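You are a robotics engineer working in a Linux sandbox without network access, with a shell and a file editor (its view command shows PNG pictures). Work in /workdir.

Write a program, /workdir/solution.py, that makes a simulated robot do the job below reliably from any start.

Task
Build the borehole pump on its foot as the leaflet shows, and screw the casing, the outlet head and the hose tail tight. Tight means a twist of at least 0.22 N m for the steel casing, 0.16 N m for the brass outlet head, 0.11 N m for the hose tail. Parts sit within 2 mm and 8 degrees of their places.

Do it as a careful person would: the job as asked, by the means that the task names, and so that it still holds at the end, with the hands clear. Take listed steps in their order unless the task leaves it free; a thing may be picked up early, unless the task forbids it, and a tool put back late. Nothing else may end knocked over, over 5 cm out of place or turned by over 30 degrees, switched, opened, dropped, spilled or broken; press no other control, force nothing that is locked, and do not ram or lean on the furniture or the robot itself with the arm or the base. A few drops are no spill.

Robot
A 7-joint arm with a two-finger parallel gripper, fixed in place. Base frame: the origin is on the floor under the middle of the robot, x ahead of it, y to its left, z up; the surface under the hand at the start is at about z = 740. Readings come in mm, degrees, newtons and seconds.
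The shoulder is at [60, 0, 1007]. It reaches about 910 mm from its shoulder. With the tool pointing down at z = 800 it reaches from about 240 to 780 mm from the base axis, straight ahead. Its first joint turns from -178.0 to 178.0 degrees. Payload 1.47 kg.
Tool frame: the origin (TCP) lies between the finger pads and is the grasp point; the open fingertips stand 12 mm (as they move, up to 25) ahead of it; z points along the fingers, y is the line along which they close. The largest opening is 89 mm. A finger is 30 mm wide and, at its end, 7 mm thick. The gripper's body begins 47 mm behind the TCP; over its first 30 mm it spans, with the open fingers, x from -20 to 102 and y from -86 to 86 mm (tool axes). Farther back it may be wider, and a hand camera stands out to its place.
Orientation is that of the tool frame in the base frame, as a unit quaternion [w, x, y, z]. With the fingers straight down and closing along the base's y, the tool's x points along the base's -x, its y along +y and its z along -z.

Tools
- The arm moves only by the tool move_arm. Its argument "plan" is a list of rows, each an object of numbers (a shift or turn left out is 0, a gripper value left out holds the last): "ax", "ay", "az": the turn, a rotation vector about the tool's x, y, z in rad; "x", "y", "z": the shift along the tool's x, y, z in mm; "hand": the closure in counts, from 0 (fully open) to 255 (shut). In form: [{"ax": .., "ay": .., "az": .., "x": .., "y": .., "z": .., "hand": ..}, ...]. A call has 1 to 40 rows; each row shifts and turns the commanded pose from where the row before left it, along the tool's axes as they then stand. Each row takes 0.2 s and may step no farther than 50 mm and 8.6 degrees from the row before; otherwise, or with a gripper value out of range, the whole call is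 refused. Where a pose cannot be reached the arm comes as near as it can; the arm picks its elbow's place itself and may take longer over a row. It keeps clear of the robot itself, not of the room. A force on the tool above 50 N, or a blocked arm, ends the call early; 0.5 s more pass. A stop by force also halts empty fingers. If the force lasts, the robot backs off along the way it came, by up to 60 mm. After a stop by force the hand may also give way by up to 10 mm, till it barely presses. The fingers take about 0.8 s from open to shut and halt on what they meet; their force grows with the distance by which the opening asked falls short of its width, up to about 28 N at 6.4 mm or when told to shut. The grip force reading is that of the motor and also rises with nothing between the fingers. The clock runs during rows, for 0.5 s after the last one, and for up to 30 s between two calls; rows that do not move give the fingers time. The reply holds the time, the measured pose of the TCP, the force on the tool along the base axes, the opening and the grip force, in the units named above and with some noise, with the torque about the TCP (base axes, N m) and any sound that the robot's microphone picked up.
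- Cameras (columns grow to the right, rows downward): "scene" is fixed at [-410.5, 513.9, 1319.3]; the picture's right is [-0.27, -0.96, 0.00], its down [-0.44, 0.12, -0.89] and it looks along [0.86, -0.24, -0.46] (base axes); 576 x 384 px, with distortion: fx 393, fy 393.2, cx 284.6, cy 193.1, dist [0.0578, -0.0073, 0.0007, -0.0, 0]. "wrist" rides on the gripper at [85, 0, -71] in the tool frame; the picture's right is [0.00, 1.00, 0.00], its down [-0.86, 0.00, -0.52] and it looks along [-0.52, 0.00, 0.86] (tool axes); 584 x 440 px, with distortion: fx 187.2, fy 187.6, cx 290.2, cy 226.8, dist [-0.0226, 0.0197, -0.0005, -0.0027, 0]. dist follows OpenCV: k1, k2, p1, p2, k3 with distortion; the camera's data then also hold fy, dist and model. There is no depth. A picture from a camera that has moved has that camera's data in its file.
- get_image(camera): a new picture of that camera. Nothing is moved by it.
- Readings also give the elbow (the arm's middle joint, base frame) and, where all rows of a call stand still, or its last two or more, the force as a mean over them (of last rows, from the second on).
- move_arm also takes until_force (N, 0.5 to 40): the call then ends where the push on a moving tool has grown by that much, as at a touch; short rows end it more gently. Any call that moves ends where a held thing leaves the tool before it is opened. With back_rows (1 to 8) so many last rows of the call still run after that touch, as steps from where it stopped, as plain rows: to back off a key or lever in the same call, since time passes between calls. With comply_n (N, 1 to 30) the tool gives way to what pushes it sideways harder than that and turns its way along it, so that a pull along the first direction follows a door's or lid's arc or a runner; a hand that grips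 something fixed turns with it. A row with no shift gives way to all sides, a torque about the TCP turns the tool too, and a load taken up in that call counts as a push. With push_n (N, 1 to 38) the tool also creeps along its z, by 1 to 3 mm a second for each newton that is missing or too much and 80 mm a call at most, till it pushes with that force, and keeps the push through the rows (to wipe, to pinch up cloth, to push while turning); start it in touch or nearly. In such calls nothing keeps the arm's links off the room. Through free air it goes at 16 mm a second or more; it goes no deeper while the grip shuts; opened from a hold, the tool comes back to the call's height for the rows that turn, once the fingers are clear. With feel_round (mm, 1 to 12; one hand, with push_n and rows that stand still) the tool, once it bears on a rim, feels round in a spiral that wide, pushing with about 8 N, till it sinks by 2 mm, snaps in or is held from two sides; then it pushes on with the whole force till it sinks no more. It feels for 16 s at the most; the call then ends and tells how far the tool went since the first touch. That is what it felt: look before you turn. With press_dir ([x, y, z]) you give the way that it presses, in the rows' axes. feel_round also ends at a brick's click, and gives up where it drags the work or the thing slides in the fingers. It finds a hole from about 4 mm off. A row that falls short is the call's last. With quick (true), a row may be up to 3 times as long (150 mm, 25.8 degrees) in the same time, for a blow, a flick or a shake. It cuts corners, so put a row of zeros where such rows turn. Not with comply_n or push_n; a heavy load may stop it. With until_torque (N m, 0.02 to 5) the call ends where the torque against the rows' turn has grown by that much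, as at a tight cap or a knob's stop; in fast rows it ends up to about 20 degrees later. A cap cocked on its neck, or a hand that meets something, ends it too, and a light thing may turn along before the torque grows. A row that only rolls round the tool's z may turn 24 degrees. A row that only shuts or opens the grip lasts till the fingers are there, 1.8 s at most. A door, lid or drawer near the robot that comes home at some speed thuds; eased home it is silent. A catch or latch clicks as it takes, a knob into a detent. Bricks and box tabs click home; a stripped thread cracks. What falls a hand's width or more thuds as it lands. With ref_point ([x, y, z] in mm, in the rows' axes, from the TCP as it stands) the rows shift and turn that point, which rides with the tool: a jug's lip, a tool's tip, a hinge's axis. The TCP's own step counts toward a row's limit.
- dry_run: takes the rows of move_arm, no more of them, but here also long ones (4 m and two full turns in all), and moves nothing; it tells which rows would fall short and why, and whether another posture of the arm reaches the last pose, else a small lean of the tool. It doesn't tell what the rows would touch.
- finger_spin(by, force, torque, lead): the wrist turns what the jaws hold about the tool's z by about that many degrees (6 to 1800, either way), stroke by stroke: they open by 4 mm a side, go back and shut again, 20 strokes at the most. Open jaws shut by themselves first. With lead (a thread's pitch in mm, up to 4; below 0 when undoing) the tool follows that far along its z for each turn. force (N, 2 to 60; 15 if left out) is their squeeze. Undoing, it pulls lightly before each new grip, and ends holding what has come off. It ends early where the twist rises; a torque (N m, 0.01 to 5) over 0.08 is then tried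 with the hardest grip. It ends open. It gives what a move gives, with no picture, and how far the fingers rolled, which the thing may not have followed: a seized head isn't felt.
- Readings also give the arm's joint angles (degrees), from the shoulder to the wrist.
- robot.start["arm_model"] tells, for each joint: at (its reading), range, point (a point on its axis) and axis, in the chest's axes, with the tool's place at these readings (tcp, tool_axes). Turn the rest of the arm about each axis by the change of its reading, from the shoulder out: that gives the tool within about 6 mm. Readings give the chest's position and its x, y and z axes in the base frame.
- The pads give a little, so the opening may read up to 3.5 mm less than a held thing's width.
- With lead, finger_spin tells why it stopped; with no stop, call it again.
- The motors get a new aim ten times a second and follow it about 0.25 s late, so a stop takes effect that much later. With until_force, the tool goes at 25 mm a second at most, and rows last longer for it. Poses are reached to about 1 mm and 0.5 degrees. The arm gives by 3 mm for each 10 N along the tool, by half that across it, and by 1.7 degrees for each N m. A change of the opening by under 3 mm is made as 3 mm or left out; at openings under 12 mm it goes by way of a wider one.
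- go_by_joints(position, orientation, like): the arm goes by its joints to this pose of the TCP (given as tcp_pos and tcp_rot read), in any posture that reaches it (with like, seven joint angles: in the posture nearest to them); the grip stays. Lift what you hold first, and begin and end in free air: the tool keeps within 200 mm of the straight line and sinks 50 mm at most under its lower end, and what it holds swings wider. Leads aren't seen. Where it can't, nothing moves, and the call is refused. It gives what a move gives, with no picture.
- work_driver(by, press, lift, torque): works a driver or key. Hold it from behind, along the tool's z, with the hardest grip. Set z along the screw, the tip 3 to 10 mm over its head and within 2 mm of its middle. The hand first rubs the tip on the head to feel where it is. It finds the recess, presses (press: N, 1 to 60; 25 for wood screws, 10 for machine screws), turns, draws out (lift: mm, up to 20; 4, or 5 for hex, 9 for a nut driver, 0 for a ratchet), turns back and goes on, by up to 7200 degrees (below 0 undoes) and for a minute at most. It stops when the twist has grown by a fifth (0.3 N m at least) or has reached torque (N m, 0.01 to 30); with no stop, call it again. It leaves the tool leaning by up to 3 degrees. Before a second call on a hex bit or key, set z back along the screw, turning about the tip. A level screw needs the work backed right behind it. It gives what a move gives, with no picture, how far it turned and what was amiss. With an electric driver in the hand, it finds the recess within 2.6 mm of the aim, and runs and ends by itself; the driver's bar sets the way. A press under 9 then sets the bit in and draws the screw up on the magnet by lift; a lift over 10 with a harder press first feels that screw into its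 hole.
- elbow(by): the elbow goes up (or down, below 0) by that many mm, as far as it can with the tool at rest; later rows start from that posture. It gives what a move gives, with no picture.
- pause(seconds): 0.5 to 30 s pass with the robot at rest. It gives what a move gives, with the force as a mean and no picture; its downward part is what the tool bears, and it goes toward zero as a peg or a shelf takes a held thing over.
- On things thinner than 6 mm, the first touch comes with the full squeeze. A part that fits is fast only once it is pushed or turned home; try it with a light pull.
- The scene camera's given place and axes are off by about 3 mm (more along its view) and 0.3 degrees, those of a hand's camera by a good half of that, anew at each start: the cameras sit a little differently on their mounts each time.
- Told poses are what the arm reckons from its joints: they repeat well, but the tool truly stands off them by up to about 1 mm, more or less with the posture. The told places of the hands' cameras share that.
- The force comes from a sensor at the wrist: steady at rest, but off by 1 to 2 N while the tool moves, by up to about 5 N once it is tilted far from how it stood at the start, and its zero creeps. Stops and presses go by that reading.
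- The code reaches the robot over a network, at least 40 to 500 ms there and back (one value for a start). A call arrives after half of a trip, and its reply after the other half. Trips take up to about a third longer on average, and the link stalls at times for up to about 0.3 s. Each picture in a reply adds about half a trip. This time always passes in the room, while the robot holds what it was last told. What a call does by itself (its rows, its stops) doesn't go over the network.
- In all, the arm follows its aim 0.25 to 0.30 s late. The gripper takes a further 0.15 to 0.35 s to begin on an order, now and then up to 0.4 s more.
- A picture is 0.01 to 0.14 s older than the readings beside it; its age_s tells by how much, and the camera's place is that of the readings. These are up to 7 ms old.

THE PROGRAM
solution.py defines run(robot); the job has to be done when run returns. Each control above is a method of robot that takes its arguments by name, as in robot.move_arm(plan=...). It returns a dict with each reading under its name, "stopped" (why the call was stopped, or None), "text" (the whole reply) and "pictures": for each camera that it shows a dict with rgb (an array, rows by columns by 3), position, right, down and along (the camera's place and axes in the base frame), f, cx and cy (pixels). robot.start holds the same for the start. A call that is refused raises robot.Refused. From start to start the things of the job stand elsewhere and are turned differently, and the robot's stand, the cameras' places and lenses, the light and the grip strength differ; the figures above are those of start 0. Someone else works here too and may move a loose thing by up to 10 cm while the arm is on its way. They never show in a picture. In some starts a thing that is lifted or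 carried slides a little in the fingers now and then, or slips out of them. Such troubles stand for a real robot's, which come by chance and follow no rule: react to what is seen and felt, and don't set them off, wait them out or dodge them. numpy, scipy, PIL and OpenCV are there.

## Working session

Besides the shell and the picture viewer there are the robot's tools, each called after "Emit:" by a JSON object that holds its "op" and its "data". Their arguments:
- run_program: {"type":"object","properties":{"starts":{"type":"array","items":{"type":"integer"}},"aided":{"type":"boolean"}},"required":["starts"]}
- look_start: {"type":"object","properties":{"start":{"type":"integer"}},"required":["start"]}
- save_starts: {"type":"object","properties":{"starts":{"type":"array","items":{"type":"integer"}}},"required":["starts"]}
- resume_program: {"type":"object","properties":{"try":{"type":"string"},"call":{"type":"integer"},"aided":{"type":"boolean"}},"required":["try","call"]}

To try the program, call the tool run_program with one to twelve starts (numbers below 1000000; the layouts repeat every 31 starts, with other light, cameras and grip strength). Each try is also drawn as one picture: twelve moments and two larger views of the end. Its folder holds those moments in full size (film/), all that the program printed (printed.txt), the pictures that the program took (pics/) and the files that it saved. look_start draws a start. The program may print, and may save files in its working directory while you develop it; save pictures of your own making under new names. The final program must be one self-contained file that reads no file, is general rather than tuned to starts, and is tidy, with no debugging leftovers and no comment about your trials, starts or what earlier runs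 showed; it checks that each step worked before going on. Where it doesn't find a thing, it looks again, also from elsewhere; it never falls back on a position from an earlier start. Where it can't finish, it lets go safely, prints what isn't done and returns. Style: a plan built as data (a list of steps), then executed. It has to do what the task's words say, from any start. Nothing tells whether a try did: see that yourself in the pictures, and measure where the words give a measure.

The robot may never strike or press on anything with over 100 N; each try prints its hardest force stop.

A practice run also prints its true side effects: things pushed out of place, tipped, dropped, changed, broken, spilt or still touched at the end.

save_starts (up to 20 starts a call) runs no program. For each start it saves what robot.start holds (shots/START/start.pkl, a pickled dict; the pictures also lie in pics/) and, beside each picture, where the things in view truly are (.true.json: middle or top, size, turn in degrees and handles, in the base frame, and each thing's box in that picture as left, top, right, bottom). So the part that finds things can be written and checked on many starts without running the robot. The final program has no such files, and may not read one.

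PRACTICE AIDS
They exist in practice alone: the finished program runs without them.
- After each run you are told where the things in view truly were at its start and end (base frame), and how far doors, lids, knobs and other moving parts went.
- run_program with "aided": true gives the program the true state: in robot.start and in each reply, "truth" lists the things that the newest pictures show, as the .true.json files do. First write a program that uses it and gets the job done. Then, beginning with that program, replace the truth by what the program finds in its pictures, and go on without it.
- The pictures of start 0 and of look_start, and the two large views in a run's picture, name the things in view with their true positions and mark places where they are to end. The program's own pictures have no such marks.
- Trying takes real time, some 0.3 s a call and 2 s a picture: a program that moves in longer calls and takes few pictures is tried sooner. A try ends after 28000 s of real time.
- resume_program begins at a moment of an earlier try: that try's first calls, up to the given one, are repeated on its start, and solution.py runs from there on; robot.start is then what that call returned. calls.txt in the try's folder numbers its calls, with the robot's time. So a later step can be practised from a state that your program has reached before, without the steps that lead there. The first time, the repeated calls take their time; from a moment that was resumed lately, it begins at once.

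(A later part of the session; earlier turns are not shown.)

```bash
cd /workdir; cat src/c_vision.py
```

```text
# ---------------------------------------------------------------- pictures

def ramp(value, low, high):
    return np.clip((value - low) / (high - low), 0, 1).astype(np.float32)


def blur(image, sigma):
    return cv2.GaussianBlur(np.asarray(image, np.float32), (0, 0), sigma)


def sample(image, pixels):
    return ndimage.map_coordinates(image, [pixels[..., 1], pixels[..., 0]], order=1, output=np.float32)


def fill(mask, pixels, value=1.0):
    cv2.fillConvexPoly(mask, cv2.convexHull(np.int32(pixels.reshape(-1, 2) * 16)), value, shift=4)


class View:
    """A picture with its camera. Colours are measured against the bench's own, seen at the points `ground`."""

    def __init__(self, picture, ground=np.zeros((0, 3)), hand=(), mount=np.zeros(6)):
        self.told = np.array([picture[name] for name in ("position", "right", "down", "along")], float)
        self.remount(mount)
        self.focus, self.middle = np.array([picture["f"], picture["fy"]]), np.array([picture["cx"], picture["cy"]])
        self.lens = picture["dist"]
        rgb = blur(picture["rgb"], 0.6)
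        self.clear = np.ones(rgb.shape[:2], np.float32)
        for piece in hand:
            fill(self.clear, self.project(piece), 0.0)
        self.clear = cv2.erode(self.clear, np.ones((3, 3)))
        columns, rows = np.int32(self.project(ground[self.sees(ground)])).T
        colour = rgb / (np.median(rgb[rows, columns], axis=0) if len(rows) > 20 else np.median(rgb, axis=(0, 1)))
        self._sort_colours(colour)

    def remount(self, mount):
        """Corrects the told camera by a shift and a turn along its own axes."""
        self.position, self.axes = self.told[0] + mount[:3] @ self.told[1:], turn(mount[3:]).T @ self.told[1:]
        return self

    def _sort_colours(self, colour):
        red, green, blue = np.moveaxis(colour, 2, 0)
        grey = colour.mean(axis=2)
        warm, tint = (red - blue) / (grey + 0.15), (green - (red + blue) / 2) / (grey + 0.15)
        neutral = ramp(np.abs(warm), 0.2, 0.1) * ramp(np.abs(tint), 0.1, 0.05)
        light = np.ones_like(grey)
        for low in (0.72, 0.8, 0.85):
            plain = (np.abs(warm) < 0.05) & (np.abs(tint) < 0.04) & (grey > low * light) & (grey < 1.25 * light)
            light = (blur(grey * plain, 14) + 0.003) / (blur(plain, 14) + 0.003)
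        shade = grey / light
        slope = np.hypot(*np.gradient(shade))
        steel = np.maximum(ramp(np.abs(shade - 0.97), 0.12, 0.3), ramp(blur(slope, 1), 0.025, 0.07))
        self.edges = np.dstack(np.gradient(blur(np.log(grey + 0.1), 0.6)))
        self.edges /= np.maximum(np.linalg.norm(self.edges, axis=2, keepdims=True), 0.05)
        # how surely a pixel has each colour, and a measure of that colour that mixes linearly at edges
        self.likeness = {
            "blue": ramp(warm, -0.1, -0.3),
            "cream": ramp(warm + 0.045 * ramp(shade, 1.05, 1.3), 0.075, 0.125) * ramp(warm, 0.35, 0.25) * ramp(tint, -0.1, -0.04),
            "black": ramp(shade, 0.85, 0.68) * neutral,
            "green": ramp(tint, 0.08, 0.22),
            "red": ramp(tint, -0.1, -0.3),
            "brass": ramp(warm, 0.15, 0.45) * ramp(tint + 0.15 * ramp(shade, 0.4, 0.25), 0.025, 0.06) * ramp(tint, 0.3, 0.2),
            "steel": steel * neutral,
            "bench": ramp(np.abs(blur(warm, 1)), 0.09, 0.05) * ramp(np.abs(tint), 0.08, 0.04) * ramp(shade, 0.55, 0.7),
        }
        self.contrast = {"blue": blue - red, "cream": grey + 2.5 * np.minimum(red - blue, 0.3), "black": -grey,
                         "green": green - (red + blue) / 2, "red": red - green, "brass": (red + green) / 2 - blue,
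                         "steel": -grey, "bright": grey}

    def project(self, points):
        local = (points - self.position) @ self.axes.T
        flat = np.clip(local[..., :2] / np.maximum(local[..., 2:], 1), -2.5, 2.5)
        x, y = flat[..., 0], flat[..., 1]
        k1, k2, p1, p2, _ = self.lens
        square = np.minimum(x * x + y * y, 4.5)
        bulge = 1 + square * (k1 + square * k2) + 2 * (p1 * y + p2 * x)
        return np.stack([x * bulge + p2 * square, y * bulge + p1 * square], -1) * self.focus + self.middle

    def warp(self, image, points):
        """The image at a grid of points in the room."""
        return cv2.remap(image, self.project(points).astype(np.float32), None, cv2.INTER_LINEAR)

    def sees(self, points):
        return sample(self.clear, self.project(points)) > 0.99

    def scale(self, point):
        """Pixels for each mm at that point."""
        return self.focus[0] / max((point - self.position) @ self.axes[2], 1)

    def silhouette(self, part, margin=0):
        """The part's mask within a window of the picture, and that window."""
        kind = part.kind
        pixels = self.project(part.rings([*kind.outline, (kind.bore, 0), (kind.bore, kind.height)]))
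        size = self.clear.shape[::-1]
        low = np.clip(np.int32(pixels.min(axis=(0, 1))) - margin - 1, 0, np.subtract(size, 1))
        high = np.clip(np.int32(pixels.max(axis=(0, 1))) + margin + 3, low + 1, size)
        fine = (pixels - low) * 3 + 1
        mask, near, far = np.zeros((3, 3 * (high[1] - low[1]), 3 * (high[0] - low[0])), np.float32)
        for section in range(len(kind.outline) - 1):
            fill(mask, fine[section:section + 2])
        if kind.bore:
            fill(near, fine[-1])
            fill(far, fine[-2])
        mask = cv2.resize(mask * (1 - near * far), tuple(high - low), interpolation=cv2.INTER_AREA)
        return mask, np.s_[low[1]:high[1], low[0]:high[0]]

    def blank(self, part):
        """Takes what the part covers out of all further matching."""
        mask, window = self.silhouette(part, margin=3)
        self.clear[window] *= cv2.dilate(mask, np.ones((3, 3))) < 0.3


def evidence(views, part):
    """The area in mm² that the part covers in its own colour, less what it covers in others.

    Steel mirrors the bench, so for it the edges along its outline count too.
    """
    total, steel = 0.0, part.kind.colour == "steel"
    for view in views:
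        (mask, window), scale = view.silhouette(part, margin=1), view.scale(part.centre)
        gain = mask * (view.likeness[part.kind.colour][window] - (0.35 if steel else 0.5))
        if steel and min(mask.shape) > 1:
            gain += 8 * scale * np.abs(np.sum(np.dstack(np.gradient(mask)) * view.edges[window], axis=2))
        total += (gain * view.clear[window]).sum() / scale ** 2
    return total


def agreement(views, part):
    """From 0 to 1: the part's colour fills its outline and ends there."""
    inside, outside = np.full(2, 1e-3), np.full(2, 1e-3)
    for view in views:
        mask, window = view.silhouette(part, margin=5)
        band = (cv2.dilate(mask, np.ones((9, 9))) > 0.5) & (cv2.dilate(mask, np.ones((3, 3))) < 0.5)
        clear, likeness = view.clear[window], view.likeness[part.kind.colour][window]
        inside += (mask * clear * likeness).sum(), (mask * clear).sum()
        outside += (band * clear * likeness).sum(), (band * clear).sum()
    return inside[0] / (inside[1] + 10) - outside[0] / (outside[1] + 10)


def climb(score, start, spread, tries):
    """A random search for the top of score that narrows as it goes; returns the best numbers and their score."""
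    numbers, top = np.array(start, float), score(*start)
    for step in np.random.default_rng(0).normal(0, spread, (tries, len(spread))) * np.geomspace(1, 0.07, tries)[:, None]:
        if (value := score(*(numbers + step))) > top:
            numbers, top = numbers + step, value
    return numbers, top


def tipped(part, shift, swing):
    """The part moved by shift and swung about its middle by a rotation vector."""
    return replace(part, centre=part.centre + shift, axis=turn(swing) @ part.axis)


def match_pose(views, kind, place, upright=0.07):
    """The pose near place that explains the views best. Another has to beat standing upright by the given share."""
    def lying(place, tilt, towards, tries):
        reach = 5 + kind.height / 15
        found, top = climb(lambda x, y, towards: evidence(views, Part.resting(kind, (x, y), tilt, towards)),
                           (*place[:2], towards), (reach, reach, 15), tries)
        return top, Part.resting(kind, found, tilt, found[2])

    top, part = lying(place, 0, 0, 90)
    margin = 0.07 * abs(top) + 20
    rivals = [lying(part.centre, tilt, towards, 40) for tilt in kind.rests[1:]
              for towards in (range(0, 360, 45) if tilt < 180 else [0])]
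    rivals = [lying(rival.centre, rival.tilt, bearing(rival.axis), 300)
              for score, rival in sorted(rivals, key=lambda rival: -rival[0])[:3] if score > top - margin]
    if rivals and max(score for score, _ in rivals) > top + upright * abs(top) + 20:
        top, part = max(rivals, key=lambda rival: rival[0])

    pivots = part.rings([(1, 0)], CIRCLE[[0, 6]])[0] - part.at(0)

    def propped(*change):
        moved = tipped(part, change[:3], change[3:] @ pivots)
        return replace(moved, centre=moved.centre + max(0, TABLE - moved.lowest) * UP)

    change, free_top = climb(lambda *change: evidence(views, propped(*change)), np.zeros(5), (3, 3, 6, 12, 12), 200)
    return propped(*change) if free_top > top + margin else part


def fit_rims(view, part, reach, rise=0.3, swing=np.zeros(3)):
    """Fits the part's rims to the edges in one picture.

    The part may be off by reach across, by about rise in height and by about the rotation vector swing.
    Returns the part and the share of its surest rim that lies on an edge.
    """
    corners, sides = np.array([[rim[:2]] * 72 for rim in part.rims], float), np.repeat([rim[2] for rim in part.rims], 72)
    for ring, points, (_, _, _, *low) in zip(corners, part.rings(corners, FINE_CIRCLE), part.rims):
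        if low:   # where the wall shows, the outline runs along its lower edge
            ring[np.sum((points - points.mean(axis=0)) * (view.position - points), axis=1) > 0, 1] = low
    image, slack = view.contrast[part.kind.colour], np.array([reach, reach, rise, 1.0])

    def pixels(change):
        return view.project(tipped(part, change[:3], change[3] * swing).rings(corners, FINE_CIRCLE)).reshape(-1, 2)

    def edges(points):
        """How clearly the colour falls off across the rim at these pixels, and whether they are in sight."""
        visible = np.minimum(sample(view.clear, points + outward), sample(view.clear, points - outward)) > 0.99
        drop = visible * (sample(image, points - outward) - sample(image, points + outward))
        return np.where(sides == EITHER, np.abs(drop), sides * drop), visible

    rim = pixels(np.zeros(4)).reshape(-1, 72, 2)
    outward = (rim - rim.mean(axis=1, keepdims=True)).reshape(-1, 2)
    outward /= np.linalg.norm(outward, axis=1, keepdims=True)
    steps = np.linspace(-reach, reach, 2 * int(reach * view.scale(part.centre)) + 3)
    shifts = grid(steps, steps, [0]).reshape(-1, 1, 3)
    drops, _ = edges(view.project(part.rings(corners, FINE_CIRCLE).reshape(-1, 3) + shifts))
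    change = np.r_[shifts[np.tanh(drops / 0.3).sum(axis=1).argmax(), 0], 0]
    for span in (3.5, 2.5, 1.5, 1.5):
        rim, steps = pixels(change), np.arange(-span, span + 0.01, 0.25)[:, None]
        drops, visible = edges(rim + steps[..., None] * outward)
        weight = np.maximum(drops, 0).astype(float) ** 8 * np.exp(-(steps / span) ** 2) + 1e-30
        found = (weight * steps).sum(axis=0) / weight.sum(axis=0)
        visible = visible[np.abs(steps - found).argmin(axis=0), np.arange(len(found))]
        trust = visible * ramp(drops.max(axis=0), 0.02, 0.08)
        slopes = np.stack([100 * ((pixels(change + step / 100) - rim) * outward).sum(axis=1)
                           for step in np.diag(slack)], axis=1)
        share = change / slack
        for tolerance in np.array([2, 1, 0.6, 0.5, 0.5]) * span:
            misses = found - slopes @ (share - change / slack)
            weighted = slopes.T * trust / (1 + (misses / tolerance) ** 2) ** 2
            share = share + np.linalg.solve(weighted @ slopes + np.eye(4), weighted @ misses - share)
        change = share * slack
    on_edge = (np.abs(misses) < 0.7) & (trust > 0.5)
    return tipped(part, change[:3], change[3] * swing), on_edge[:72].sum() / (visible[:72].sum() + 5)


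def ring_values(view, image, part, radius, height):
    """The image all round the upright part."""
    return sample(image, view.project(part.at(height) + radius * FINE_CIRCLE))


def hex_corner(view, impeller):
    """The bearing of a corner of the impeller's hexagonal bore."""
    dark = sum(ring_values(view, view.contrast["black"], impeller, radius, IMPELLER.height) for radius in (5.3, 5.8))
    return float(-np.degrees(np.angle(np.fft.rfft(dark)[6])) / 6)


def mark_ratio(view, part):
    mark, image = part.kind.mark, view.contrast[part.kind.colour]
    first, second = (np.abs(np.fft.rfft(ring_values(view, image, replace(part, axis=UP), *ring)))
                     for ring in (mark.circle, mark.against))
    return first[mark.spokes] / (second[0] + 1e-6)


def on_end(views, part):
    """The part standing on one of its ends near where it is thought to be, if its rims show there; else None."""
    kind, shares, ends = part.kind, [], []
    centre = part.centre if part.on_end and not part.stands else Part.resting(kind, part.centre).centre
    for axis in (UP, -UP) if kind.under else (UP,):
        guess = Part(kind, centre, axis)
        fits = sorted((fit_rims(view, guess, 6, 0.3 if guess.stands else 2) for view in views), key=lambda fit: -fit[1])[:2]
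        shares.append(np.mean([share for _, share in fits]))
        ends.append(replace(guess, centre=np.mean([fitted.centre for fitted, _ in fits], axis=0)))
    if max(shares) < 0.5:
        return None
    if not kind.mark:
        return ends[np.argmax([share + 0.1 * (end.axis @ part.axis) for share, end in zip(shares, ends)])]
    ratios = [mark_ratio(view, ends[np.argmax(shares)]) for view in views
              if apart(view.position, centre) < 0.9 * (view.position - centre)[2]]
    if not ratios:   # the mark only shows from well above
        return ends[int(part.axis[2] < 0)]
    return ends[np.abs(np.median(ratios) - (kind.mark.upright, kind.mark.upside_down)).argmin()]


def label_way_up(views, casing):
    """The standing casing, turned over if the teal band of its label shows under the middle."""
    upright, teal = replace(casing, axis=UP), 0.0
    for view in views:
        high, low = upright.rings(((CASING.radius, 101), (CASING.radius, 44)), FINE_CIRCLE)
        seen = view.sees(high) & view.sees(low) & (np.sum((view.position - high) * FINE_CIRCLE, axis=1) > 30)
        change = sample(view.contrast["blue"], view.project(high)) - sample(view.contrast["blue"], view.project(low))
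        teal += change[seen & (np.abs(change) > 0.15)].sum()
    return replace(casing, axis=np.sign(teal) * UP) if abs(teal) > 0.8 else casing


def confirm(view, part):
    """The part as a last look shows it, or None if it is not there."""
    if part.on_end:
        return on_end([view], part)
    return part if evidence([view], part) > 0 else None


def sight_foot(view):
    """The likeliest place of the foot, a brass or shining body on a dark plate, and how likely it is."""
    points = grid(np.arange(100, 950, 3), np.arange(-750, 750, 3), [TABLE + 5])[:, :, 0]
    grey = 100 * view.warp(view.contrast["bright"], points)
    shade = grey / (cv2.medianBlur(np.uint8(np.minimum(grey, 255)), 61) + 1.0)
    dark = ramp(shade, 0.92, 0.8) * ramp(shade, 0.4, 0.5) * view.warp(view.clear, points)
    body = np.maximum(view.likeness["brass"], ramp(view.contrast["bright"], 1.3, 1.5)) * view.clear
    body = view.warp(body, points + 45 * UP)
    spots = ramp(cv2.blur(body, (13, 13)) - cv2.blur(body, (35, 35)), 0.1, 0.5)
    patch, plates = grid(np.arange(-90, 91, 3), np.arange(-90, 91, 3), [0])[:, :, 0], []
    for facing in range(0, 180, 10):
        beyond = np.maximum(np.abs(patch @ heading(facing)) - 38, np.abs(patch @ heading(facing + 90)) - 60)
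        inside, outside = (beyond < 0) & (np.linalg.norm(patch, axis=2) > 35), (beyond > 3) & (beyond < 16)
        plates.append(cv2.filter2D(dark, -1, inside / inside.sum() - outside / outside.sum()))
    score = spots * np.max(plates, axis=0)
    return float(score.max()), points[np.unravel_index(score.argmax(), score.shape)]


def bright_disc(view, point, radius, reach):
    """The middle of a bright level disc within reach of point."""
    disc = Part(Kind("disc", "bright", ((radius, 0),), ((radius, 0, INSIDE),), ()), point, UP)
    disc, share = fit_rims(view, disc, reach, rise=20)
    if share < 0.4:
        raise Trouble("the foot's bolts and shaft do not show where they should")
    return disc.centre + (disc.centre - view.position) * (point[2] - disc.centre[2]) / (disc.centre - view.position)[2]


def foot_marks(foot, facing):
    """The heads of the two bolts and the tip of the shaft."""
    across = 50 * heading(facing + 90)
    return at_height(foot, TABLE) + np.array([7.5 * UP + across, 7.5 * UP - across, SHAFT_TIP * UP])


def measure_foot(view, place):
    """The foot's place and the way it faces, from a picture taken about straight over it."""
    place = bright_disc(view, at_height(place, TABLE + 50), 27.3, 10)
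    ring = sample(view.contrast["bright"], view.project(at_height(place, TABLE + 10) + 50 * FINE_CIRCLE))
    facing = 5 * ndimage.gaussian_filter1d(np.minimum(ring[:36], ring[36:]), 1, mode="wrap").argmax() + 90
    left, right = (bright_disc(view, mark, 8.5, 5) for mark in foot_marks(place, facing)[:2])
    if abs(apart(left, right) - 100) > 6:
        raise Trouble("what looked like the foot has no bolts")
    place = (left + right) / 2
    outward = bearing(place - SHOULDER)
    return place, outward + wrap(bearing(left - right) - 90 - outward, 180)


def calibrate(views, foot, facing):
    """The foot's place and facing and the camera's mount, from pictures over the foot with the hand turned about."""
    pixels = [view.project(np.array([bright_disc(view, mark, radius, 6) for mark, radius in
                                     zip(foot_marks(foot, facing), (8.5, 8.5, 2.7))])) for view in views]

    def misses(numbers):
        marks, mount = foot_marks(numbers[:2], numbers[2]), numbers[3:]
        return np.r_[np.ravel([view.remount(mount).project(marks) for view in views]) - np.ravel(pixels),
                     0.2 * mount / (1.5, 1.5, 4, 0.2, 0.2, 0.2)]

    fit = least_squares(misses, np.r_[foot[:2], facing, np.zeros(6)])
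    if np.abs(fit.fun).max() > 0.8:
        raise Trouble("the pictures of the foot do not agree")
    return at_height(fit.x, TABLE), fit.x[2], fit.x[3:]
```

```bash
cd /workdir; cat src/d_bench.py src/e_plan.py
```

```text
# ---------------------------------------------------------------- the bench

CELL = 2.0
GRID = grid(np.arange(-520, 480, CELL), np.arange(-700, 700, CELL))
U, V = GRID[..., 0], GRID[..., 1]


def disc(radius):
    return cv2.getStructuringElement(cv2.MORPH_ELLIPSE, (2 * round(radius / CELL) + 1,) * 2)


def from_above(views, points, colour):
    """For each view: how much a grid of points shows a colour, and where it is seen."""
    both = np.array([view.warp(np.dstack([view.likeness[colour], view.clear]), points) for view in views])
    return both[..., 0], np.float32(both[..., 1] > 0.99)


def largest_patch(mask):
    labels, _ = ndimage.label(mask)
    return labels == np.bincount(labels.ravel(), weights=mask.ravel()).argmax()


class Bench:
    """What stands on the bench, in a frame at the pump's foot: u away from the robot and v to the left."""

    def __init__(self, foot, facing):
        self.foot, self.facing = at_height(foot, TABLE), facing
        self.ahead = np.array([heading(facing), heading(facing + 90)])
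        self.ground = self.point(grid(np.arange(-200, 150, 12), np.arange(-420, 380, 12))).reshape(-1, 3)
        self.built = FOOT_TOP   # the height of the pump's body so far
        self.parts = []
        self.top = np.zeros(U.shape, bool)           # where the bench top is
        self.fixed = np.zeros(U.shape, np.float32)   # the heights of all that is neither part nor pump
        self.leaflet = None
        self.keep_free = np.zeros((0, 3))            # points that the arm needs for the step in hand

    def add_to_pump(self, step):
        self.built = max(self.built, step.seat + step.kind.height)
        self.keep_free = np.zeros((0, 3))

    def point(self, uv, height=0.0):
        return self.foot + np.asarray(uv) @ self.ahead + height * UP

    def cells(self, points):
        index = np.rint(((points - self.foot) @ self.ahead.T - GRID[0, 0]) / CELL).astype(int)
        return np.clip(index[..., 0], 0, U.shape[0] - 1), np.clip(index[..., 1], 0, U.shape[1] - 1)

    def of_kind(self, kind):
        return [part for part in self.parts if part.kind is kind]

    def burdens(self, part):
        """The other parts that lie on this one or lean on it."""
        return [other for other in self.parts if other is not part and not other.stands
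                and part.touches(other.surface(), 2) and other.centre[2] > part.centre[2] - 3]

    def heights(self, parts, built):
        """How high everything stands over the bench, with these loose parts and the pump built that high (0: left out)."""
        heights, radii = self.fixed.copy(), np.hypot(U, V)
        for within, height in (((np.abs(U) < 39) & (np.abs(V) < 61), 7), (np.hypot(U, np.abs(V) - 50) < 10, 14),
                               (radii < 36, 28), (radii < 29, built), (radii < 7, SHAFT_TIP)) if built else ():
            heights[within] = np.maximum(heights[within], height)
        for part in parts:
            points = part.surface()
            np.maximum.at(heights, self.cells(points), points[:, 2] - TABLE)
        return heights

    def blank_fixtures(self, view):
        """Takes the pump and the leaflet out of a view."""
        fill(view.clear, view.project(self.point(grid((-41, 41), (-63, 63)), 6)), 0.0)
        for radius, height in ((33, self.built + 3), (9, SHAFT_TIP + 3)):
            fill(view.clear, view.project(self.foot + np.array([radius * CIRCLE, radius * CIRCLE + height * UP])), 0.0)
        if self.leaflet is not None:
            fill(view.clear, view.project(np.linspace(self.leaflet[:, None], self.leaflet[None], 8)), 0.0)

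    def take_stock(self, views, wanted):
        """Finds the loose parts of the kinds in the list `wanted`, and maps all else that stands about."""
        if self.leaflet is None:
            self._find_leaflet(views)
        for view in views:
            self.blank_fixtures(view)
        plain = self._plain(views)[0]
        front = U[plain.sum(axis=1) > 150].min()
        self.top = (U > front) & (cv2.morphologyEx(np.uint8(plain), cv2.MORPH_CLOSE, np.ones((45, 45))) > 0)
        self.parts = []
        if CASING in wanted and (casing := self._find_standing_casing(views, U > front)):
            self._note(views, casing)
        for kind in (POPPET, GUIDE, SCREEN, HEAD, IMPELLER, DIFFUSER, CASING, TAIL):
            for part in islice(self._find(views, kind, self.top), wanted.count(kind) - len(self.of_kind(kind))):
                self._note(views, part)
        plain, seen = self._plain(views)
        for part in self.parts:
            plain[self.cells(part.surface(1))] = True
        clutter = cv2.morphologyEx(np.uint8(seen & ~plain & (U > front + 8)), cv2.MORPH_OPEN, disc(6))
        (near, right), (_, left) = (self.leaflet[[0, -1]] - self.foot) @ self.ahead.T
        sheet = (U >= near) & (V > right) & (V < left)
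        tallest = CASING.height if CASING in wanted and not self.of_kind(CASING) else 50
        self.fixed = np.float32(np.maximum.reduce([tallest * clutter, sheet * np.minimum(8 + 1.5 * (U - near), 265),
                                                   (U > near + 235) * 600]))

    def find_again(self, views, part):
        """Replaces a part by what close views show near its place; returns that, or None."""
        self.parts.remove(part)
        for view in views:
            self.blank_fixtures(view)
            for other in self.parts:
                if other.kind is part.kind or part.kind.colour == "steel":
                    view.blank(other)
        near = np.linalg.norm(self.point(GRID) - at_height(part.centre, TABLE), axis=2) < 130
        found = (self._find_standing_casing(views, near) if part.kind is CASING else None) \
            or next(self._find(views, part.kind, near & self.top), None)
        if found is None or found.on_end:
            found = on_end(views, found or part) or found and match_pose(views, part.kind, found.centre, upright=0)
        if found is None:
            return None
        turned = replace(found, axis=-found.axis)
        if (not found.on_end or part.kind is CASING) and turned.axis @ part.axis > 0.5 \
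                and evidence(views, turned) > 0.93 * evidence(views, found):
            found = turned   # its ends look alike, so it is taken to point as it did before
        self.parts.append(label_way_up(views, found) if part.kind is CASING and found.on_end else found)
        return self.parts[-1]

    def free_places(self):
        """The most open places within easy reach."""
        points, free = self.point(GRID), self.top & (self.heights(self.parts, self.built) == 0)
        free[self.cells(self.keep_free[self.keep_free[:, 2] < TABLE + CASING.height + 20])] = False
        space = CELL * cv2.distanceTransform(np.uint8(free), cv2.DIST_L2, 5)
        reach = np.linalg.norm((points - SHOULDER)[..., :2], axis=2)
        score = np.minimum(space, 90) - 0.3 * np.maximum(np.abs(reach - 540) - 70, 0) - np.hypot(U, V) / 50
        for _ in range(5):
            peak = np.unravel_index(score.argmax(), score.shape)
            yield points[peak]
            score[np.linalg.norm(points - points[peak], axis=2) < 50] = -np.inf

    def _note(self, views, part):
        self.parts.append(part)
        for view in views:
            view.blank(part)

    def _plain(self, views):
        """Where the bare bench shows, and where anything does."""
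        bench, seen = from_above(views, self.point(GRID), "bench")
        plain = cv2.morphologyEx(np.uint8((bench * seen).max(axis=0) > 0.5), cv2.MORPH_OPEN, disc(4))
        return largest_patch(plain), seen.max(axis=0) > 0

    def _find_leaflet(self, views):
        """The leaflet leans back from its lower edge, and hides a wide strip of the bench behind the foot."""
        bench, seen = from_above(views, self.point(GRID), "bench")
        hidden = np.uint8(((bench * seen).sum(axis=0) < 0.3 * seen.sum(axis=0)) & (U > 70) & (U < 260) & (np.abs(V) < 330))
        sheet = cv2.morphologyEx(cv2.morphologyEx(hidden, cv2.MORPH_CLOSE, disc(4)), cv2.MORPH_OPEN, np.ones((3, 70)))
        rows = np.flatnonzero(sheet.any(axis=1))[:25]
        if len(rows) < 25:
            raise Trouble("the leaflet is not in sight")
        sides = np.median([V[row, sheet[row] > 0][[0, -1]] for row in rows], axis=0) + (-3, 3)
        self.leaflet = np.array([self.point((U[rows[0], 0] - 4 + back, v), z) for v in sides
                                 for back, z in ((0, 0), (175, 265), (235, 0))])

    def _find_standing_casing(self, views, within):
        """The casing's side has the bench's colour, but its dark mouth shows from everywhere."""
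        dark, seen = from_above(views, self.point(GRID, CASING.height), "black")
        mouth, around = disc(20) / disc(20).sum(), disc(40) - np.pad(disc(30), 5)
        scores = [np.where(cv2.erode(visible, disc(8)), cv2.filter2D(image, -1, mouth)
                           - cv2.filter2D(image, -1, around / around.sum()), 9) for image, visible in zip(dark, seen)]
        score = np.min(scores, axis=0) * (np.sum(np.less(scores, 9), axis=0) > 1) * within
        peak = np.unravel_index(blur(score, 1).argmax(), score.shape)
        return on_end(views, Part.resting(CASING, self.point(GRID[peak]))) if score[peak] > 0.25 else None

    def _find(self, views, kind, within):
        """Yields parts of a kind, trying the places where a patch of its colour and size has bench round it."""
        points = self.point(GRID[::2, ::2], min(kind.height / 2, kind.radius))
        (colour, seen), (bench, _) = from_above(views, points, kind.colour), from_above(views, points, "bench")

        def mean(images, size):
            box = (round(kind.radius * size / (4 * CELL)) * 2 + 1,) * 2
            return cv2.blur((images * seen).sum(axis=0), box) / (cv2.blur(seen.sum(axis=0), box) + 0.3)

        spots = (mean(colour, 1.8) - mean(colour, 4.5)) * ramp(mean(bench, 4.5), 0.1, 0.4) * within[::2, ::2]
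        misses = 0
        while misses < 4 and spots.max() > 0.05:
            peak = np.unravel_index(spots.argmax(), spots.shape)
            nearest = sorted(views, key=lambda view: (not view.sees(points[peak][None])[0],
                                                      apart(view.position, points[peak])))[:4]
            part = match_pose(nearest, kind, points[peak])
            for centre in (points[peak], part.centre):
                spots[np.linalg.norm((points - centre)[..., :2], axis=2) < kind.radius + 8] = 0
            if agreement(nearest, part) > (0.25 if kind.colour == "steel" else 0.45):
                yield part
            else:
                misses += 1


# ---------------------------------------------------------------- grips and ways

GAP = 6.0                       # the pads stand this far off a part before they close on it
HOVER = 60.0                    # the hand comes straight down on its work from at least this high
MARGINS = (2, 4, 8, 14, 22)
SLACK = 6.0                     # in passing, the joints may go this much nearer to their limits than at work
LEANS = (-33, -15, 0, 15, 33, 45, 57)


def fitting_point(width):
    """The point of the pads where a part's axis crosses their tips."""
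    return np.array([-11.0, 0.0, fingertip(width)])


@dataclass(frozen=True, eq=False)
class Grip:
    """A part between the pads: its middle and its axis in the tool frame, and its width there."""
    kind: Kind
    centre: np.ndarray
    axis: np.ndarray
    width: float

    @staticmethod
    def of(part, pose, width):
        return Grip(part.kind, (part.centre - pose.at) @ pose.axes, part.axis @ pose.axes, width)

    @property
    def lean(self):
        """The lean at which the part stands upright."""
        return float(np.degrees(np.arctan2(self.axis[0], -self.axis[2])))

    def held(self, pose):
        return Part(self.kind, pose.to_room(self.centre), pose.axes @ self.axis)

    def upright(self, point, yaw):
        """The pose that holds the part upright with its lower end at point."""
        return Pose.placing(self.centre - self.kind.height / 2 * self.axis, point, yaw, self.lean)

    def set_down(self, place, yaw, lean):
        pose = Pose.placing(self.centre, place, yaw, lean)
        return pose.raised(TABLE - self.held(pose).lowest)


@dataclass(frozen=True, eq=False)
class Pick:
    """A way to take a part. With lean_after it is only taken to be set down at that lean in the open."""
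    part: Part
    pose: Pose
    width: float
    lean_after: float = None
    gain: float = 0.0    # how much the grip is worth apart from the room round it
    gap: float = GAP

    @property
    def opening(self):
        return self.width + 2 * self.gap

    @property
    def grip(self):
        return Grip.of(self.part, self.pose, self.width)

    def narrowed(self):
        return replace(self, gap=GAP / 2, gain=self.gain - 6)

    def merit(self, relief, tried=()):
        if self.part.touches(self.pose.to_room(hand_points(round(self.opening))[1]), 1):
            return None
        merit = relief.merit(self.pose, self.opening, least=4 if self.gap == GAP else 2)
        repeats = sum(apart(pose.at, self.pose.at) < 15 and abs(wrap(pose.yaw - self.pose.yaw)) < 25 for pose in tried)
        askew = abs(self.part.axis @ self.pose.axes[:, 1])
        return merit if merit is None else merit + self.gain - 6 * repeats - 20 * askew


def approaches(part):
    """The yaws at which the pads close across the part, each with its tilt towards the camera's side."""
    flat = min(part.tilt, 180 - part.tilt) < 8
    yaws = bearing(part.centre - SHOULDER) + np.arange(-140, 141, 10) if flat \
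        else bearing(part.axis) + np.array([0, 180, -8, 8, 172, 188])
    return [(yaw, np.degrees(np.arctan2(part.axis @ heading(yaw), part.axis[2]))) for yaw in yaws]


def fitting_picks(part):
    """Grips in which the part can go straight onto the pump."""
    kind, width = part.kind, part.kind.width_at(part.kind.hold)
    return [Pick(part, Pose.placing(fitting_point(width), part.at(kind.hold), yaw, lean - tilt), width, gain=-2 * rank)
            for rank, lean in enumerate(kind.leans) for yaw, tilt in approaches(part)
            if LEANS[0] <= lean - tilt <= LEANS[-1]]


def moving_picks(part):
    """Grips for moving the part into the open and turning it as far towards upright as the bench allows."""
    kind, picks = part.kind, []
    height = max(kind.waist, kind.height - 30) if part.tilt < 45 else min(kind.waist, 30) if part.tilt > 135 else kind.waist
    width = kind.width_at(height)
    for yaw, tilt in approaches(part):
        for lean in LEANS:
            swings = [(rest, wrap(tilt - side * rest)) for rest in kind.rests for side in (1, -1)] + [(part.tilt, 0)]
            rest, swing = next(pair for pair in swings if LEANS[0] - 12 <= lean + pair[1] <= LEANS[-1] + 12)
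            after = float(np.clip(lean + swing, LEANS[0], LEANS[-1]))
            lying = Part.resting(kind, part.centre, rest)
            point = pad_point(width, (lean, after), [it.at(height)[2] - it.lowest for it in (part, lying)])
            if point is not None:
                gain = (part.tilt - rest - abs(lean + swing - after)) / 4 - abs(lean - 15) / 20
                picks.append(Pick(part, Pose.placing(point, part.at(height), yaw, lean), width, after, gain))
    return picks


def pad_point(width, leans, heights):
    """The innermost point of the pads that keeps them off the bench when held at these leans and heights."""
    x, depth = grid(np.arange(-12, 13), np.arange(9)).reshape(-1, 2).T
    clear = np.all([depth * np.cos(lean) + 15 * abs(np.sin(lean)) + x * np.sin(lean) < height - 2
                    for lean, height in zip(np.radians(leans), heights)], axis=0)
    pick = (clear * (np.minimum(depth + 3, 15 - np.abs(x)) + (depth + 15 - np.abs(x)) / 100)).argmax()
    return np.array([x[pick], 0.0, fingertip(width) - depth[pick]]) if clear.any() else None


def tight_picks(part):
    return [pick.narrowed() for pick in fitting_picks(part) + moving_picks(part)]


def eased(pose, lean):
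    """The pose at another lean, with the wrist drawn into the middle of its reach."""
    wrist = pose.to_room(WRIST) - SHOULDER
    wrist = SHOULDER + np.clip(np.hypot(*wrist[:2]), 400, 480) * heading(bearing(wrist))
    return Pose.placing(WRIST, wrist, pose.yaw, lean).at_height(pose.at[2])


class Relief:
    """The heights on the bench, grown by several margins, to keep the arm clear of them."""

    def __init__(self, bench, kinematics, parts, built):
        self.cells, self.kinematics = bench.cells, kinematics
        heights = bench.heights(parts, built)
        grown = {margin: cv2.dilate(heights, disc(margin)) for margin in MARGINS}
        self.levels = {margin: TABLE + level + margin * (level > 0) for margin, level in grown.items()}

    def points(self, pose, opening, grip=None, slack=0):
        """Points all over the hand, its load and the links, or None if the arm cannot be at pose."""
        links = self.kinematics.link_points(pose, slack)
        if links is None:
            return None
        pads, hand = hand_points(round(opening))
        load = [grip.held(pose).surface(8, CIRCLE) + UP] if grip else []
        return np.vstack([pose.to_room(pads), pose.to_room(hand) - 3 * UP, links - 8 * UP, *load])

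    def room(self, pose, opening, grip=None):
        """The margin by which the arm clears everything at pose and straight above it; 0 if it does not."""
        points = self.points(pose, opening, grip)
        if points is None:
            return 0
        cells = self.cells(points)
        room = max((margin for margin, level in self.levels.items() if (points[:, 2] > level[cells]).all()), default=0)
        return room if room and self.kinematics.link_points(pose.raised(HOVER)) is not None else 0

    def merit(self, pose, opening, grip=None, side=0.0, least=4):
        """How good a pose is to work at, or None: mostly its room, then a wrist well bent to the given side."""
        room = self.room(pose, opening, grip)
        return min(room, 14) - abs(abs(pose.roll) - 70) / 20 - 5 * (side * pose.roll < 0) if room >= least else None

    def lifted(self, pose, opening, grip=None, margin=MARGINS[-1]):
        """The pose raised till all is clear by the margin, or None if the arm cannot be there."""
        for _ in range(6):
            points = self.points(pose, opening, grip, SLACK)
            if points is None:
                return None
            lack = (np.maximum(self.levels[margin][self.cells(points)], TABLE + 15) - points[:, 2]).max()
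            if lack < 1:
                return pose
            pose = pose.raised(lack)
        return None

    def route(self, start, goal, grip):
        """A low way for a held part from over start to over goal, or None. It is as direct and roomy as may be."""
        detours = ([], [eased(start, start.lean), eased(goal, goal.lean)], [eased(start, 0), eased(goal, 0)])
        ways = (self._way([start, *detour, goal], grip, margin) for margin in (22, 8, 4) for detour in detours)
        return next((way for way in ways if way), None)

    def _way(self, stations, grip, margin):
        low = min(station.at[2] for station in stations)
        level = [station.at_height(low + 20) for station in stations]
        way = []
        for pose in [stations[0].at_height(max(stations[0].at[2], low + 20)),
                     *(pose for a, b in zip(level, level[1:]) for pose in a.way_to(b, margin + 3))]:
            way.append(self.lifted(pose, grip.width, grip, margin))
            if way[-1] is None:
                return None
        heights = ndimage.maximum_filter1d([pose.at[2] for pose in way], 3)
        heights = np.minimum(np.maximum.accumulate(heights), np.maximum.accumulate(heights[::-1])[::-1])
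        way = [pose.at_height(z) for pose, z in zip(way, heights)]
        return way if all(self.kinematics.link_points(pose, SLACK) is not None for pose in way) else None


def best(options, merit, works=lambda option: True):
    """The option with the highest merit among those that work, or None."""
    rated = [(rating, option) for option in options if (rating := merit(option)) is not None]
    return next((option for _, option in sorted(rated, key=lambda pair: -pair[0])[:25] if works(option)), None)
```

```bash
cd /workdir; cat src/f_arm.py dev/trace.py; cat dev/skip.py; cat tmp/ds.py
```

```text
# ---------------------------------------------------------------- the arm

CRUISE = TABLE + 355   # the empty hand travels at this height, over everything on the bench


class Arm:
    """The robot's controls in terms of poses. Rows count from the commanded pose, which is kept in `pose`."""

    def __init__(self, robot):
        self.robot, self.reading = robot, robot.start
        self.kinematics = Kinematics(robot.start)
        self.pose = self.measured
        self.mount = np.zeros(6)

    @property
    def opening(self):
        return self.reading["opening"]

    @property
    def axes(self):
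        return Rotation.from_quat(np.roll(self.reading["tcp_rot"], -1)).as_matrix()

    @property
    def measured(self):
        axes = self.axes
        yaw = bearing(axes[:, 1]) + 90
        lean = np.degrees(np.arctan2(axes[:, 2] @ heading(yaw), -axes[2, 2]))
        return Pose(np.array(self.reading["tcp_pos"]), yaw, float(lean))

    def within_reach(self, pose, slack=0):
        """The pose drawn in, pushed out or moved off the robot's back as far as the arm needs."""
        wrist = pose.to_room(WRIST) - SHOULDER
        out, forward = np.hypot(*wrist[:2]), np.clip(bearing(wrist), -95, 95)
        poses = (pose.shifted((out + by) * heading(forward) - at_height(wrist, 0))
                 for by in sorted(range(-300, 200, 15), key=abs))
        return next((pose for pose in poses if self.kinematics.link_points(pose, slack) is not None), pose)

    def overhead(self, pose):
        return self.within_reach(pose.at_height(max(CRUISE, pose.at[2])))

    def _rows(self, poses, **options):
        rows = []
        for before, after in zip([self.pose, *poses], poses):
            change = np.r_[before.axes.T @ (after.at - before.at), cv2.Rodrigues(before.axes.T @ after.axes)[0].ravel()]
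            rows.append(dict(zip(("x", "y", "z", "ax", "ay", "az"), change.tolist())))
        for first in range(0, len(rows), 40):
            self.reading = self.robot.move_arm(plan=rows[first:first + 40], **options)
            self.pose = poses[:first + 40][-1]
            if self.reading["stopped"]:
                break
        return self.reading["stopped"]

    def _through(self, goals, step):
        return [pose for before, goal in zip([self.pose, *goals], goals) for pose in before.way_to(goal, step)]

    def move(self, *goals, step=40.0):
        """Moves through the goals in free air. Where the lean changes much, the elbow is kept from swinging out."""
        way = self._through(goals, step)
        for stretch in np.array_split(way, min(int(np.ptp([pose.lean for pose in way]) / 25) + 1, len(way))):
            self._rows(list(stretch))
            self._arrive(stretch[-1])
            if abs(self.reading["joint angles"][2]) > 15:
                self.reading = self.robot.elbow(by=100)
        self._arrive(goals[-1])

    def pull_up(self, by):
        if self._rows(self.pose.way_to(self.pose.raised(by), 5), until_force=15):
            self.pose = self.measured
            raise Trouble(self.reading["stopped"])

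    def _arrive(self, goal):
        if self.reading["stopped"] or np.linalg.norm(self.measured.at - goal.at) > 7:
            self.pose = self.measured
            raise Trouble(self.reading["stopped"] or "the arm fell short")
        self.pose = goal

    def lower(self, goal, force, gently=10.0):
        """Sinks straight down to goal or to a touch, the last mm gently. Returns how far over goal the tool stays."""
        near = goal.raised(np.clip(self.pose.at[2] - goal.at[2], 0, gently))
        stopped = self._rows(self.pose.way_to(near, 10) + near.way_to(goal, 2), until_force=force)
        short = self.measured.at[2] - goal.at[2]
        if stopped:
            self.pose = goal.raised(short)
            if "as much as was asked" not in stopped:
                self.pose = self.measured
                raise Trouble(stopped)
        return short

    def feel_down(self, force, radius):
        """Presses down and feels round for the hole."""
        self.reading = self.robot.move_arm(plan=[{}] * 3, push_n=force, feel_round=radius,
                                           press_dir=(self.pose.axes.T @ -UP).tolist())
        self.pose = self.measured

    def jump(self, goal):
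        """Goes by the joints, which also brings the elbow back up. A long swing is made in several hops."""
        way = self.pose.way_to(goal, step=100)
        for hop in np.array_split(way, len(way) // 14 + 1):
            joints = self.kinematics.solve(hop[-1])
            if joints is None:
                raise Trouble("a pose is out of reach")
            try:
                self.reading = self.robot.go_by_joints(
                    position=hop[-1].at.tolist(), like=joints.tolist(),
                    orientation=np.roll(Rotation.from_matrix(hop[-1].axes).as_quat(), 1).tolist())
                self._arrive(hop[-1])
            except self.robot.Refused:
                self.move(hop[-1])

    def rise(self):
        """Goes straight up to the cruising height, giving way only to the limits of the reach."""
        if self.pose.at[2] < CRUISE - 1:
            heights = np.linspace(self.pose.at[2], CRUISE, int((CRUISE - self.pose.at[2]) / 38) + 2)[1:]
            self._rows(self._through([self.within_reach(self.pose.at_height(z), SLACK) for z in heights], 45))
            if self.reading["stopped"] or self.measured.at[2] < CRUISE - 7:
                self.pose = self.measured
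                self.jump(self.overhead(eased(self.pose, 15)))

    def cruise(self, goal):
        """Takes the empty hand up, across and down to goal."""
        self.rise()
        self.jump(self.overhead(goal))
        if goal.at[2] < CRUISE:
            self.move(goal)

    def set_opening(self, width):
        self.reading = self.robot.move_arm(plan=[{"hand": float(np.clip((89.2 - width) / 0.351, 0, 255))}])

    def spin(self, angle, torque):
        """Screws the part between the pads in, or out if the angle is below 0. Tells whether the torque was reached."""
        for _ in range(3):
            self.reading = self.robot.finger_spin(by=angle, force=20, torque=torque, lead=np.copysign(PITCH, angle))
            self.pose = self.measured
            angle -= self.reading.get("fingers rolled", angle)
            if self.reading["stopped"] or abs(angle) < 10:
                break
        return "rose to the torque" in (self.reading["stopped"] or "")

    def meets_twist(self, torque):
        """Rolls the hand on by a few degrees. Tells whether the torque was reached."""
        self.reading = self.robot.move_arm(plan=[{"az": np.radians(0.4)}] * 15, until_torque=torque)
        self.pose = self.measured
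        return "torque" in (self.reading["stopped"] or "")

    def look(self, ground=np.zeros((0, 3))):
        picture = self.robot.get_image(camera="wrist")["pictures"]["wrist"]
        return self.view(picture, ground)

    def view(self, picture, ground=np.zeros((0, 3))):
        pieces = hand_pieces(min(self.opening, 89))
        hand = [self.reading["tcp_pos"] + piece @ self.axes.T for piece in pieces[:6] + pieces[8:9]]
        return View(picture, ground, hand, self.mount)


# ---- development trace
import pickle as _pickle, time as _time, json as _json
_truths = open('truth.jsonl', 'a', buffering=1)
_log = open('log.txt', 'a', buffering=1)
np.set_printoptions(precision=1, suppress=True, linewidth=200)
_calls = [0]; _full = open('full.txt', 'a', buffering=1)
def _s(x):
    if isinstance(x, Part): return '%s%s t%.0f/%.0f' % (x.kind.name.split()[-1], x.centre, x.tilt, bearing(x.axis))
    if isinstance(x, Pose): return 'P%s y%.0f l%.1f r%.0f' % (x.at, x.yaw, x.lean, x.roll)
    if isinstance(x, Pick): return '%s %s >%s' % (_s(x.part), _s(x.pose), x.lean_after)
    if isinstance(x, Step): return '%s@%s' % (x.kind.name, x.seat)
    if isinstance(x, Kind): return x.name
    if isinstance(x, Grip): return 'G%s l%.1f' % (x.centre, x.lean)
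    if isinstance(x, (float, np.floating)): return '%.2f' % x
    if isinstance(x, (tuple, list)): return '(' + ', '.join(map(_s, x)) + ')'
    if isinstance(x, (View, Job, Arm)) or callable(x): return '.'
    return str(x)
def _trace(owner, name, extra=lambda *a: '', pre=False):
    f = getattr(owner, name) if owner else globals()[name]
    def g(*a, **k):
        if pre: _log.write('%d > %s %s\n' % (_calls[0], name, _s([x for x in a if not isinstance(x, (Job, Arm))])))
        try: r = f(*a, **k)
        except Exception as e:
            _log.write('%d   ! %s: %r\n' % (_calls[0], name, e)); raise
        if not pre: _log.write('%d   %s%s -> %s %s\n' % (_calls[0], name, _s([x for x in a if not isinstance(x, (Job, Arm, View))]), _s(r), extra(*a)))
        return r
    setattr(owner, name, g) if owner else globals().__setitem__(name, g)
def _near(job, p, d=30):
    return [(t['name'][-8:], t['centre'], t.get('yaw'), t.get('tilt')) for t in job.arm.robot.truth if np.linalg.norm(np.array(t['centre']) - p) < d]
def _save(job):
    _pickle.dump(dict(foot=job.bench.foot, facing=job.bench.facing, mount=job.arm.mount, top=np.packbits(job.bench.top), fixed=job.bench.fixed.astype(np.int16),
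                      leaflet=job.bench.leaflet, parts=[(p.kind.name, p.centre, p.axis) for p in job.bench.parts]), open('bench%d.pkl' % _calls[0], 'wb'))
    return '%d parts %s' % (len(job.bench.parts), _s([p for p in job.bench.parts if not p.stands]))
for _n in ('fit', 'set_aside', 'recover', 'take_off', 'screw', 'carry'): _trace(Job, _n, pre=True)
_trace(Job, 'find_foot', lambda j: '%s %.2f %s' % (j.bench.foot, j.bench.facing, j.arm.mount))
_trace(Job, 'survey', _save)
for _n in ('choose', 'gauge'): _trace(Job, _n)
_trace(Job, 'examine', lambda j, p: _near(j, p.centre, 35))
_trace(Job, 'close_on', lambda j, *a: 'o%.1f %s j%s' % (j.arm.opening, _s(j.grip), np.int32(j.arm.reading['joint angles'])))
_trace(Job, 'look_in_hand', lambda j: '%s j%s %s' % (_s(j.grip), np.int32(j.arm.reading['joint angles']), _near(j, j.grip.held(j.arm.pose).centre)))
for _n in ('lower', 'feel_down'): _trace(Arm, _n, lambda a, *r: 'd%s F%s' % (a.measured.at - a.pose.at, a.reading['force']))
for _n in ('spin', 'meets_twist'): _trace(Arm, _n, lambda a, *r: '%s T%s %s' % ([a.reading.get(k) for k in ('fingers rolled', 'strokes', 'stopped')], a.reading['wrist_torque'], _s(a.pose)))
_fit = fit_rims
def fit_rims(view, part, *a, **k):
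    r = _fit(view, part, *a, **k)
    if part.kind.name != 'disc': _log.write('%d   rims %s moved %s share %.2f tilt %.1f\n' % (_calls[0], _s(part), r[0].centre - part.centre, r[1], r[0].tilt))
    return r
_trace(None, 'hex_corner')
class _Robot:
    def __init__(self, robot):
        self._r, self.start, self.Refused, self.truth = robot, dict(robot.start), robot.Refused, []
        if len(self.start.get('pictures') or {}) < 2:
            print('resumed', 'arm_model' in self.start)
            self.start['pictures'] = {c: robot.get_image(camera=c)['pictures'][c] for c in ('scene', 'wrist')}
    def __getattr__(self, name):
        def f(**k):
            _calls[0] += 1
            try: r = getattr(self._r, name)(**k)
            except self.Refused as e:
                _log.write('%d   REFUSED %s %s: %s\n' % (_calls[0], name, k if name != 'move_arm' else '', e)); raise
            _full.write('%d %s %s\n' % (_calls[0], name, ' | '.join(l for l in r['text'].split('\n') if not l.startswith(('chest', 'elbow', 'joints allow', 'stops so', 'tcp_rot')))[:700]))
            self.truth = r.get('truth') or self.truth
            if name == 'get_image' and r.get('truth'): _truths.write(_json.dumps([_calls[0], r['opening'] if 'opening' in r else None, [[t['name'], t['centre'], t.get('yaw'), t.get('tilt')] for t in r['truth']]]) + '\n')
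            if r.get('stopped') and 'as much as' not in r['stopped']: _log.write('%d   STOP %s %s\n' % (_calls[0], name, r['stopped']))
            for key in r:
                if 'sound' in key or 'hear' in key: _log.write('%d   SOUND %s\n' % (_calls[0], r[key]))
            return r
        return f
_run = run
def run(robot):
    t = _time.time(); _run(_Robot(robot)); print('calls', _calls[0], 'real %.0f s' % (_time.time() - t))


# ---- development: only the threaded parts, and each is undone once
_feel = Job.feel_foot
def _feel_skip(self):
    _feel(self); del self.todo[:-3]
Job.feel_foot = _feel_skip
_tighten, _count = Job.tighten, {}
def _tighten_fail(self, step, height):
    _count[step] = _count.get(step, 0) + 1
    return _tighten(self, step, height) and _count[step] > 2
Job.tighten = _tighten_fail
_trace(None, 'label_way_up')
_n=__name__; __name__='x'; exec(open('tmp/v2.py').read()); __name__=_n
RUNS=['029_start3','030_start4','030_start12','030_start5']
def true_part(t):
    return Part(kind_of({'name':t[0]}),np.array(t[1],float),turn(t[3]*heading(t[2]))@UP)
def dataset(run):
    "bench at the last survey, its pictures (call, file, opening), and the true parts then"
    rows=[json.loads(l) for l in open(f'runs/{run}/truth.jsonl')]
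    calls=[int(l.split()[0]) for l in open(f'runs/{run}/full.txt') if l.split()[1]=='get_image']
    fs=sorted(glob.glob(f'runs/{run}/pics/*wrist.png'))[1:]
    last=max(int(l.split()[0]) for l in open(f'runs/{run}/log.txt') if '> carry' in l)
    pics=[(c,f) for c,f in zip(calls,fs) if c>last]
    T=[]
    for c,_,things in rows[::-1]:
        if c>last:
            for t in things:
                k=kind_of({'name':t[0]})
                if k and not any(p.kind is k and np.linalg.norm(p.centre-t[1])<9 for p in T): T.append(true_part(t))
    return load_bench(run,-1),pics,T
def crop(c,v,p,size=110,half=None):
    x,y=v.project(p.centre); h=(half or max(p.kind.radius,p.kind.height/2)*1.35+4)*v.scale(p.centre)
    M=np.array([[size/(2*h),0,size/2-x*size/(2*h)],[0,size/(2*h),size/2-y*size/(2*h)]])
    return cv2.warpAffine(np.ascontiguousarray(c['rgb'][...,::-1]),M,(size,size),flags=cv2.INTER_CUBIC)
def sheet(tiles,cols,out='tmp/a.png'):
    tiles=list(tiles); tiles+=[0*tiles[0]]*(-len(tiles)%cols)
    cv2.imwrite(out,np.vstack([np.hstack(tiles[i:i+cols]) for i in range(0,len(tiles),cols)]))
sys.path.insert(0,'dev')
def pics_of(run):
    calls=[int(l.split()[0]) for l in open(f'runs/{run}/full.txt') if l.split()[1]=='get_image']
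    fs=sorted(glob.glob(f'runs/{run}/pics/*.png'),key=lambda f:int(f.split('/')[-1].split('_')[0]))
    return dict(zip(calls[::-1],fs[::-1]))
def draw(c,v,p,size=200,im=None):
    im=crop(c if im is None else {'rgb':np.uint8(255*np.dstack([im]*3))},v,p,size); x,y=v.project(p.centre); h=(max(p.kind.radius,p.kind.height/2)*1.35+4)*v.scale(p.centre)
    for q in v.project(p.rings(p.kind.outline,CIRCLE)).reshape(-1,2): cv2.circle(im,tuple(np.int32((q-(x,y))*size/(2*h)+size/2)),1,(0,0,255),-1)
    return im
```

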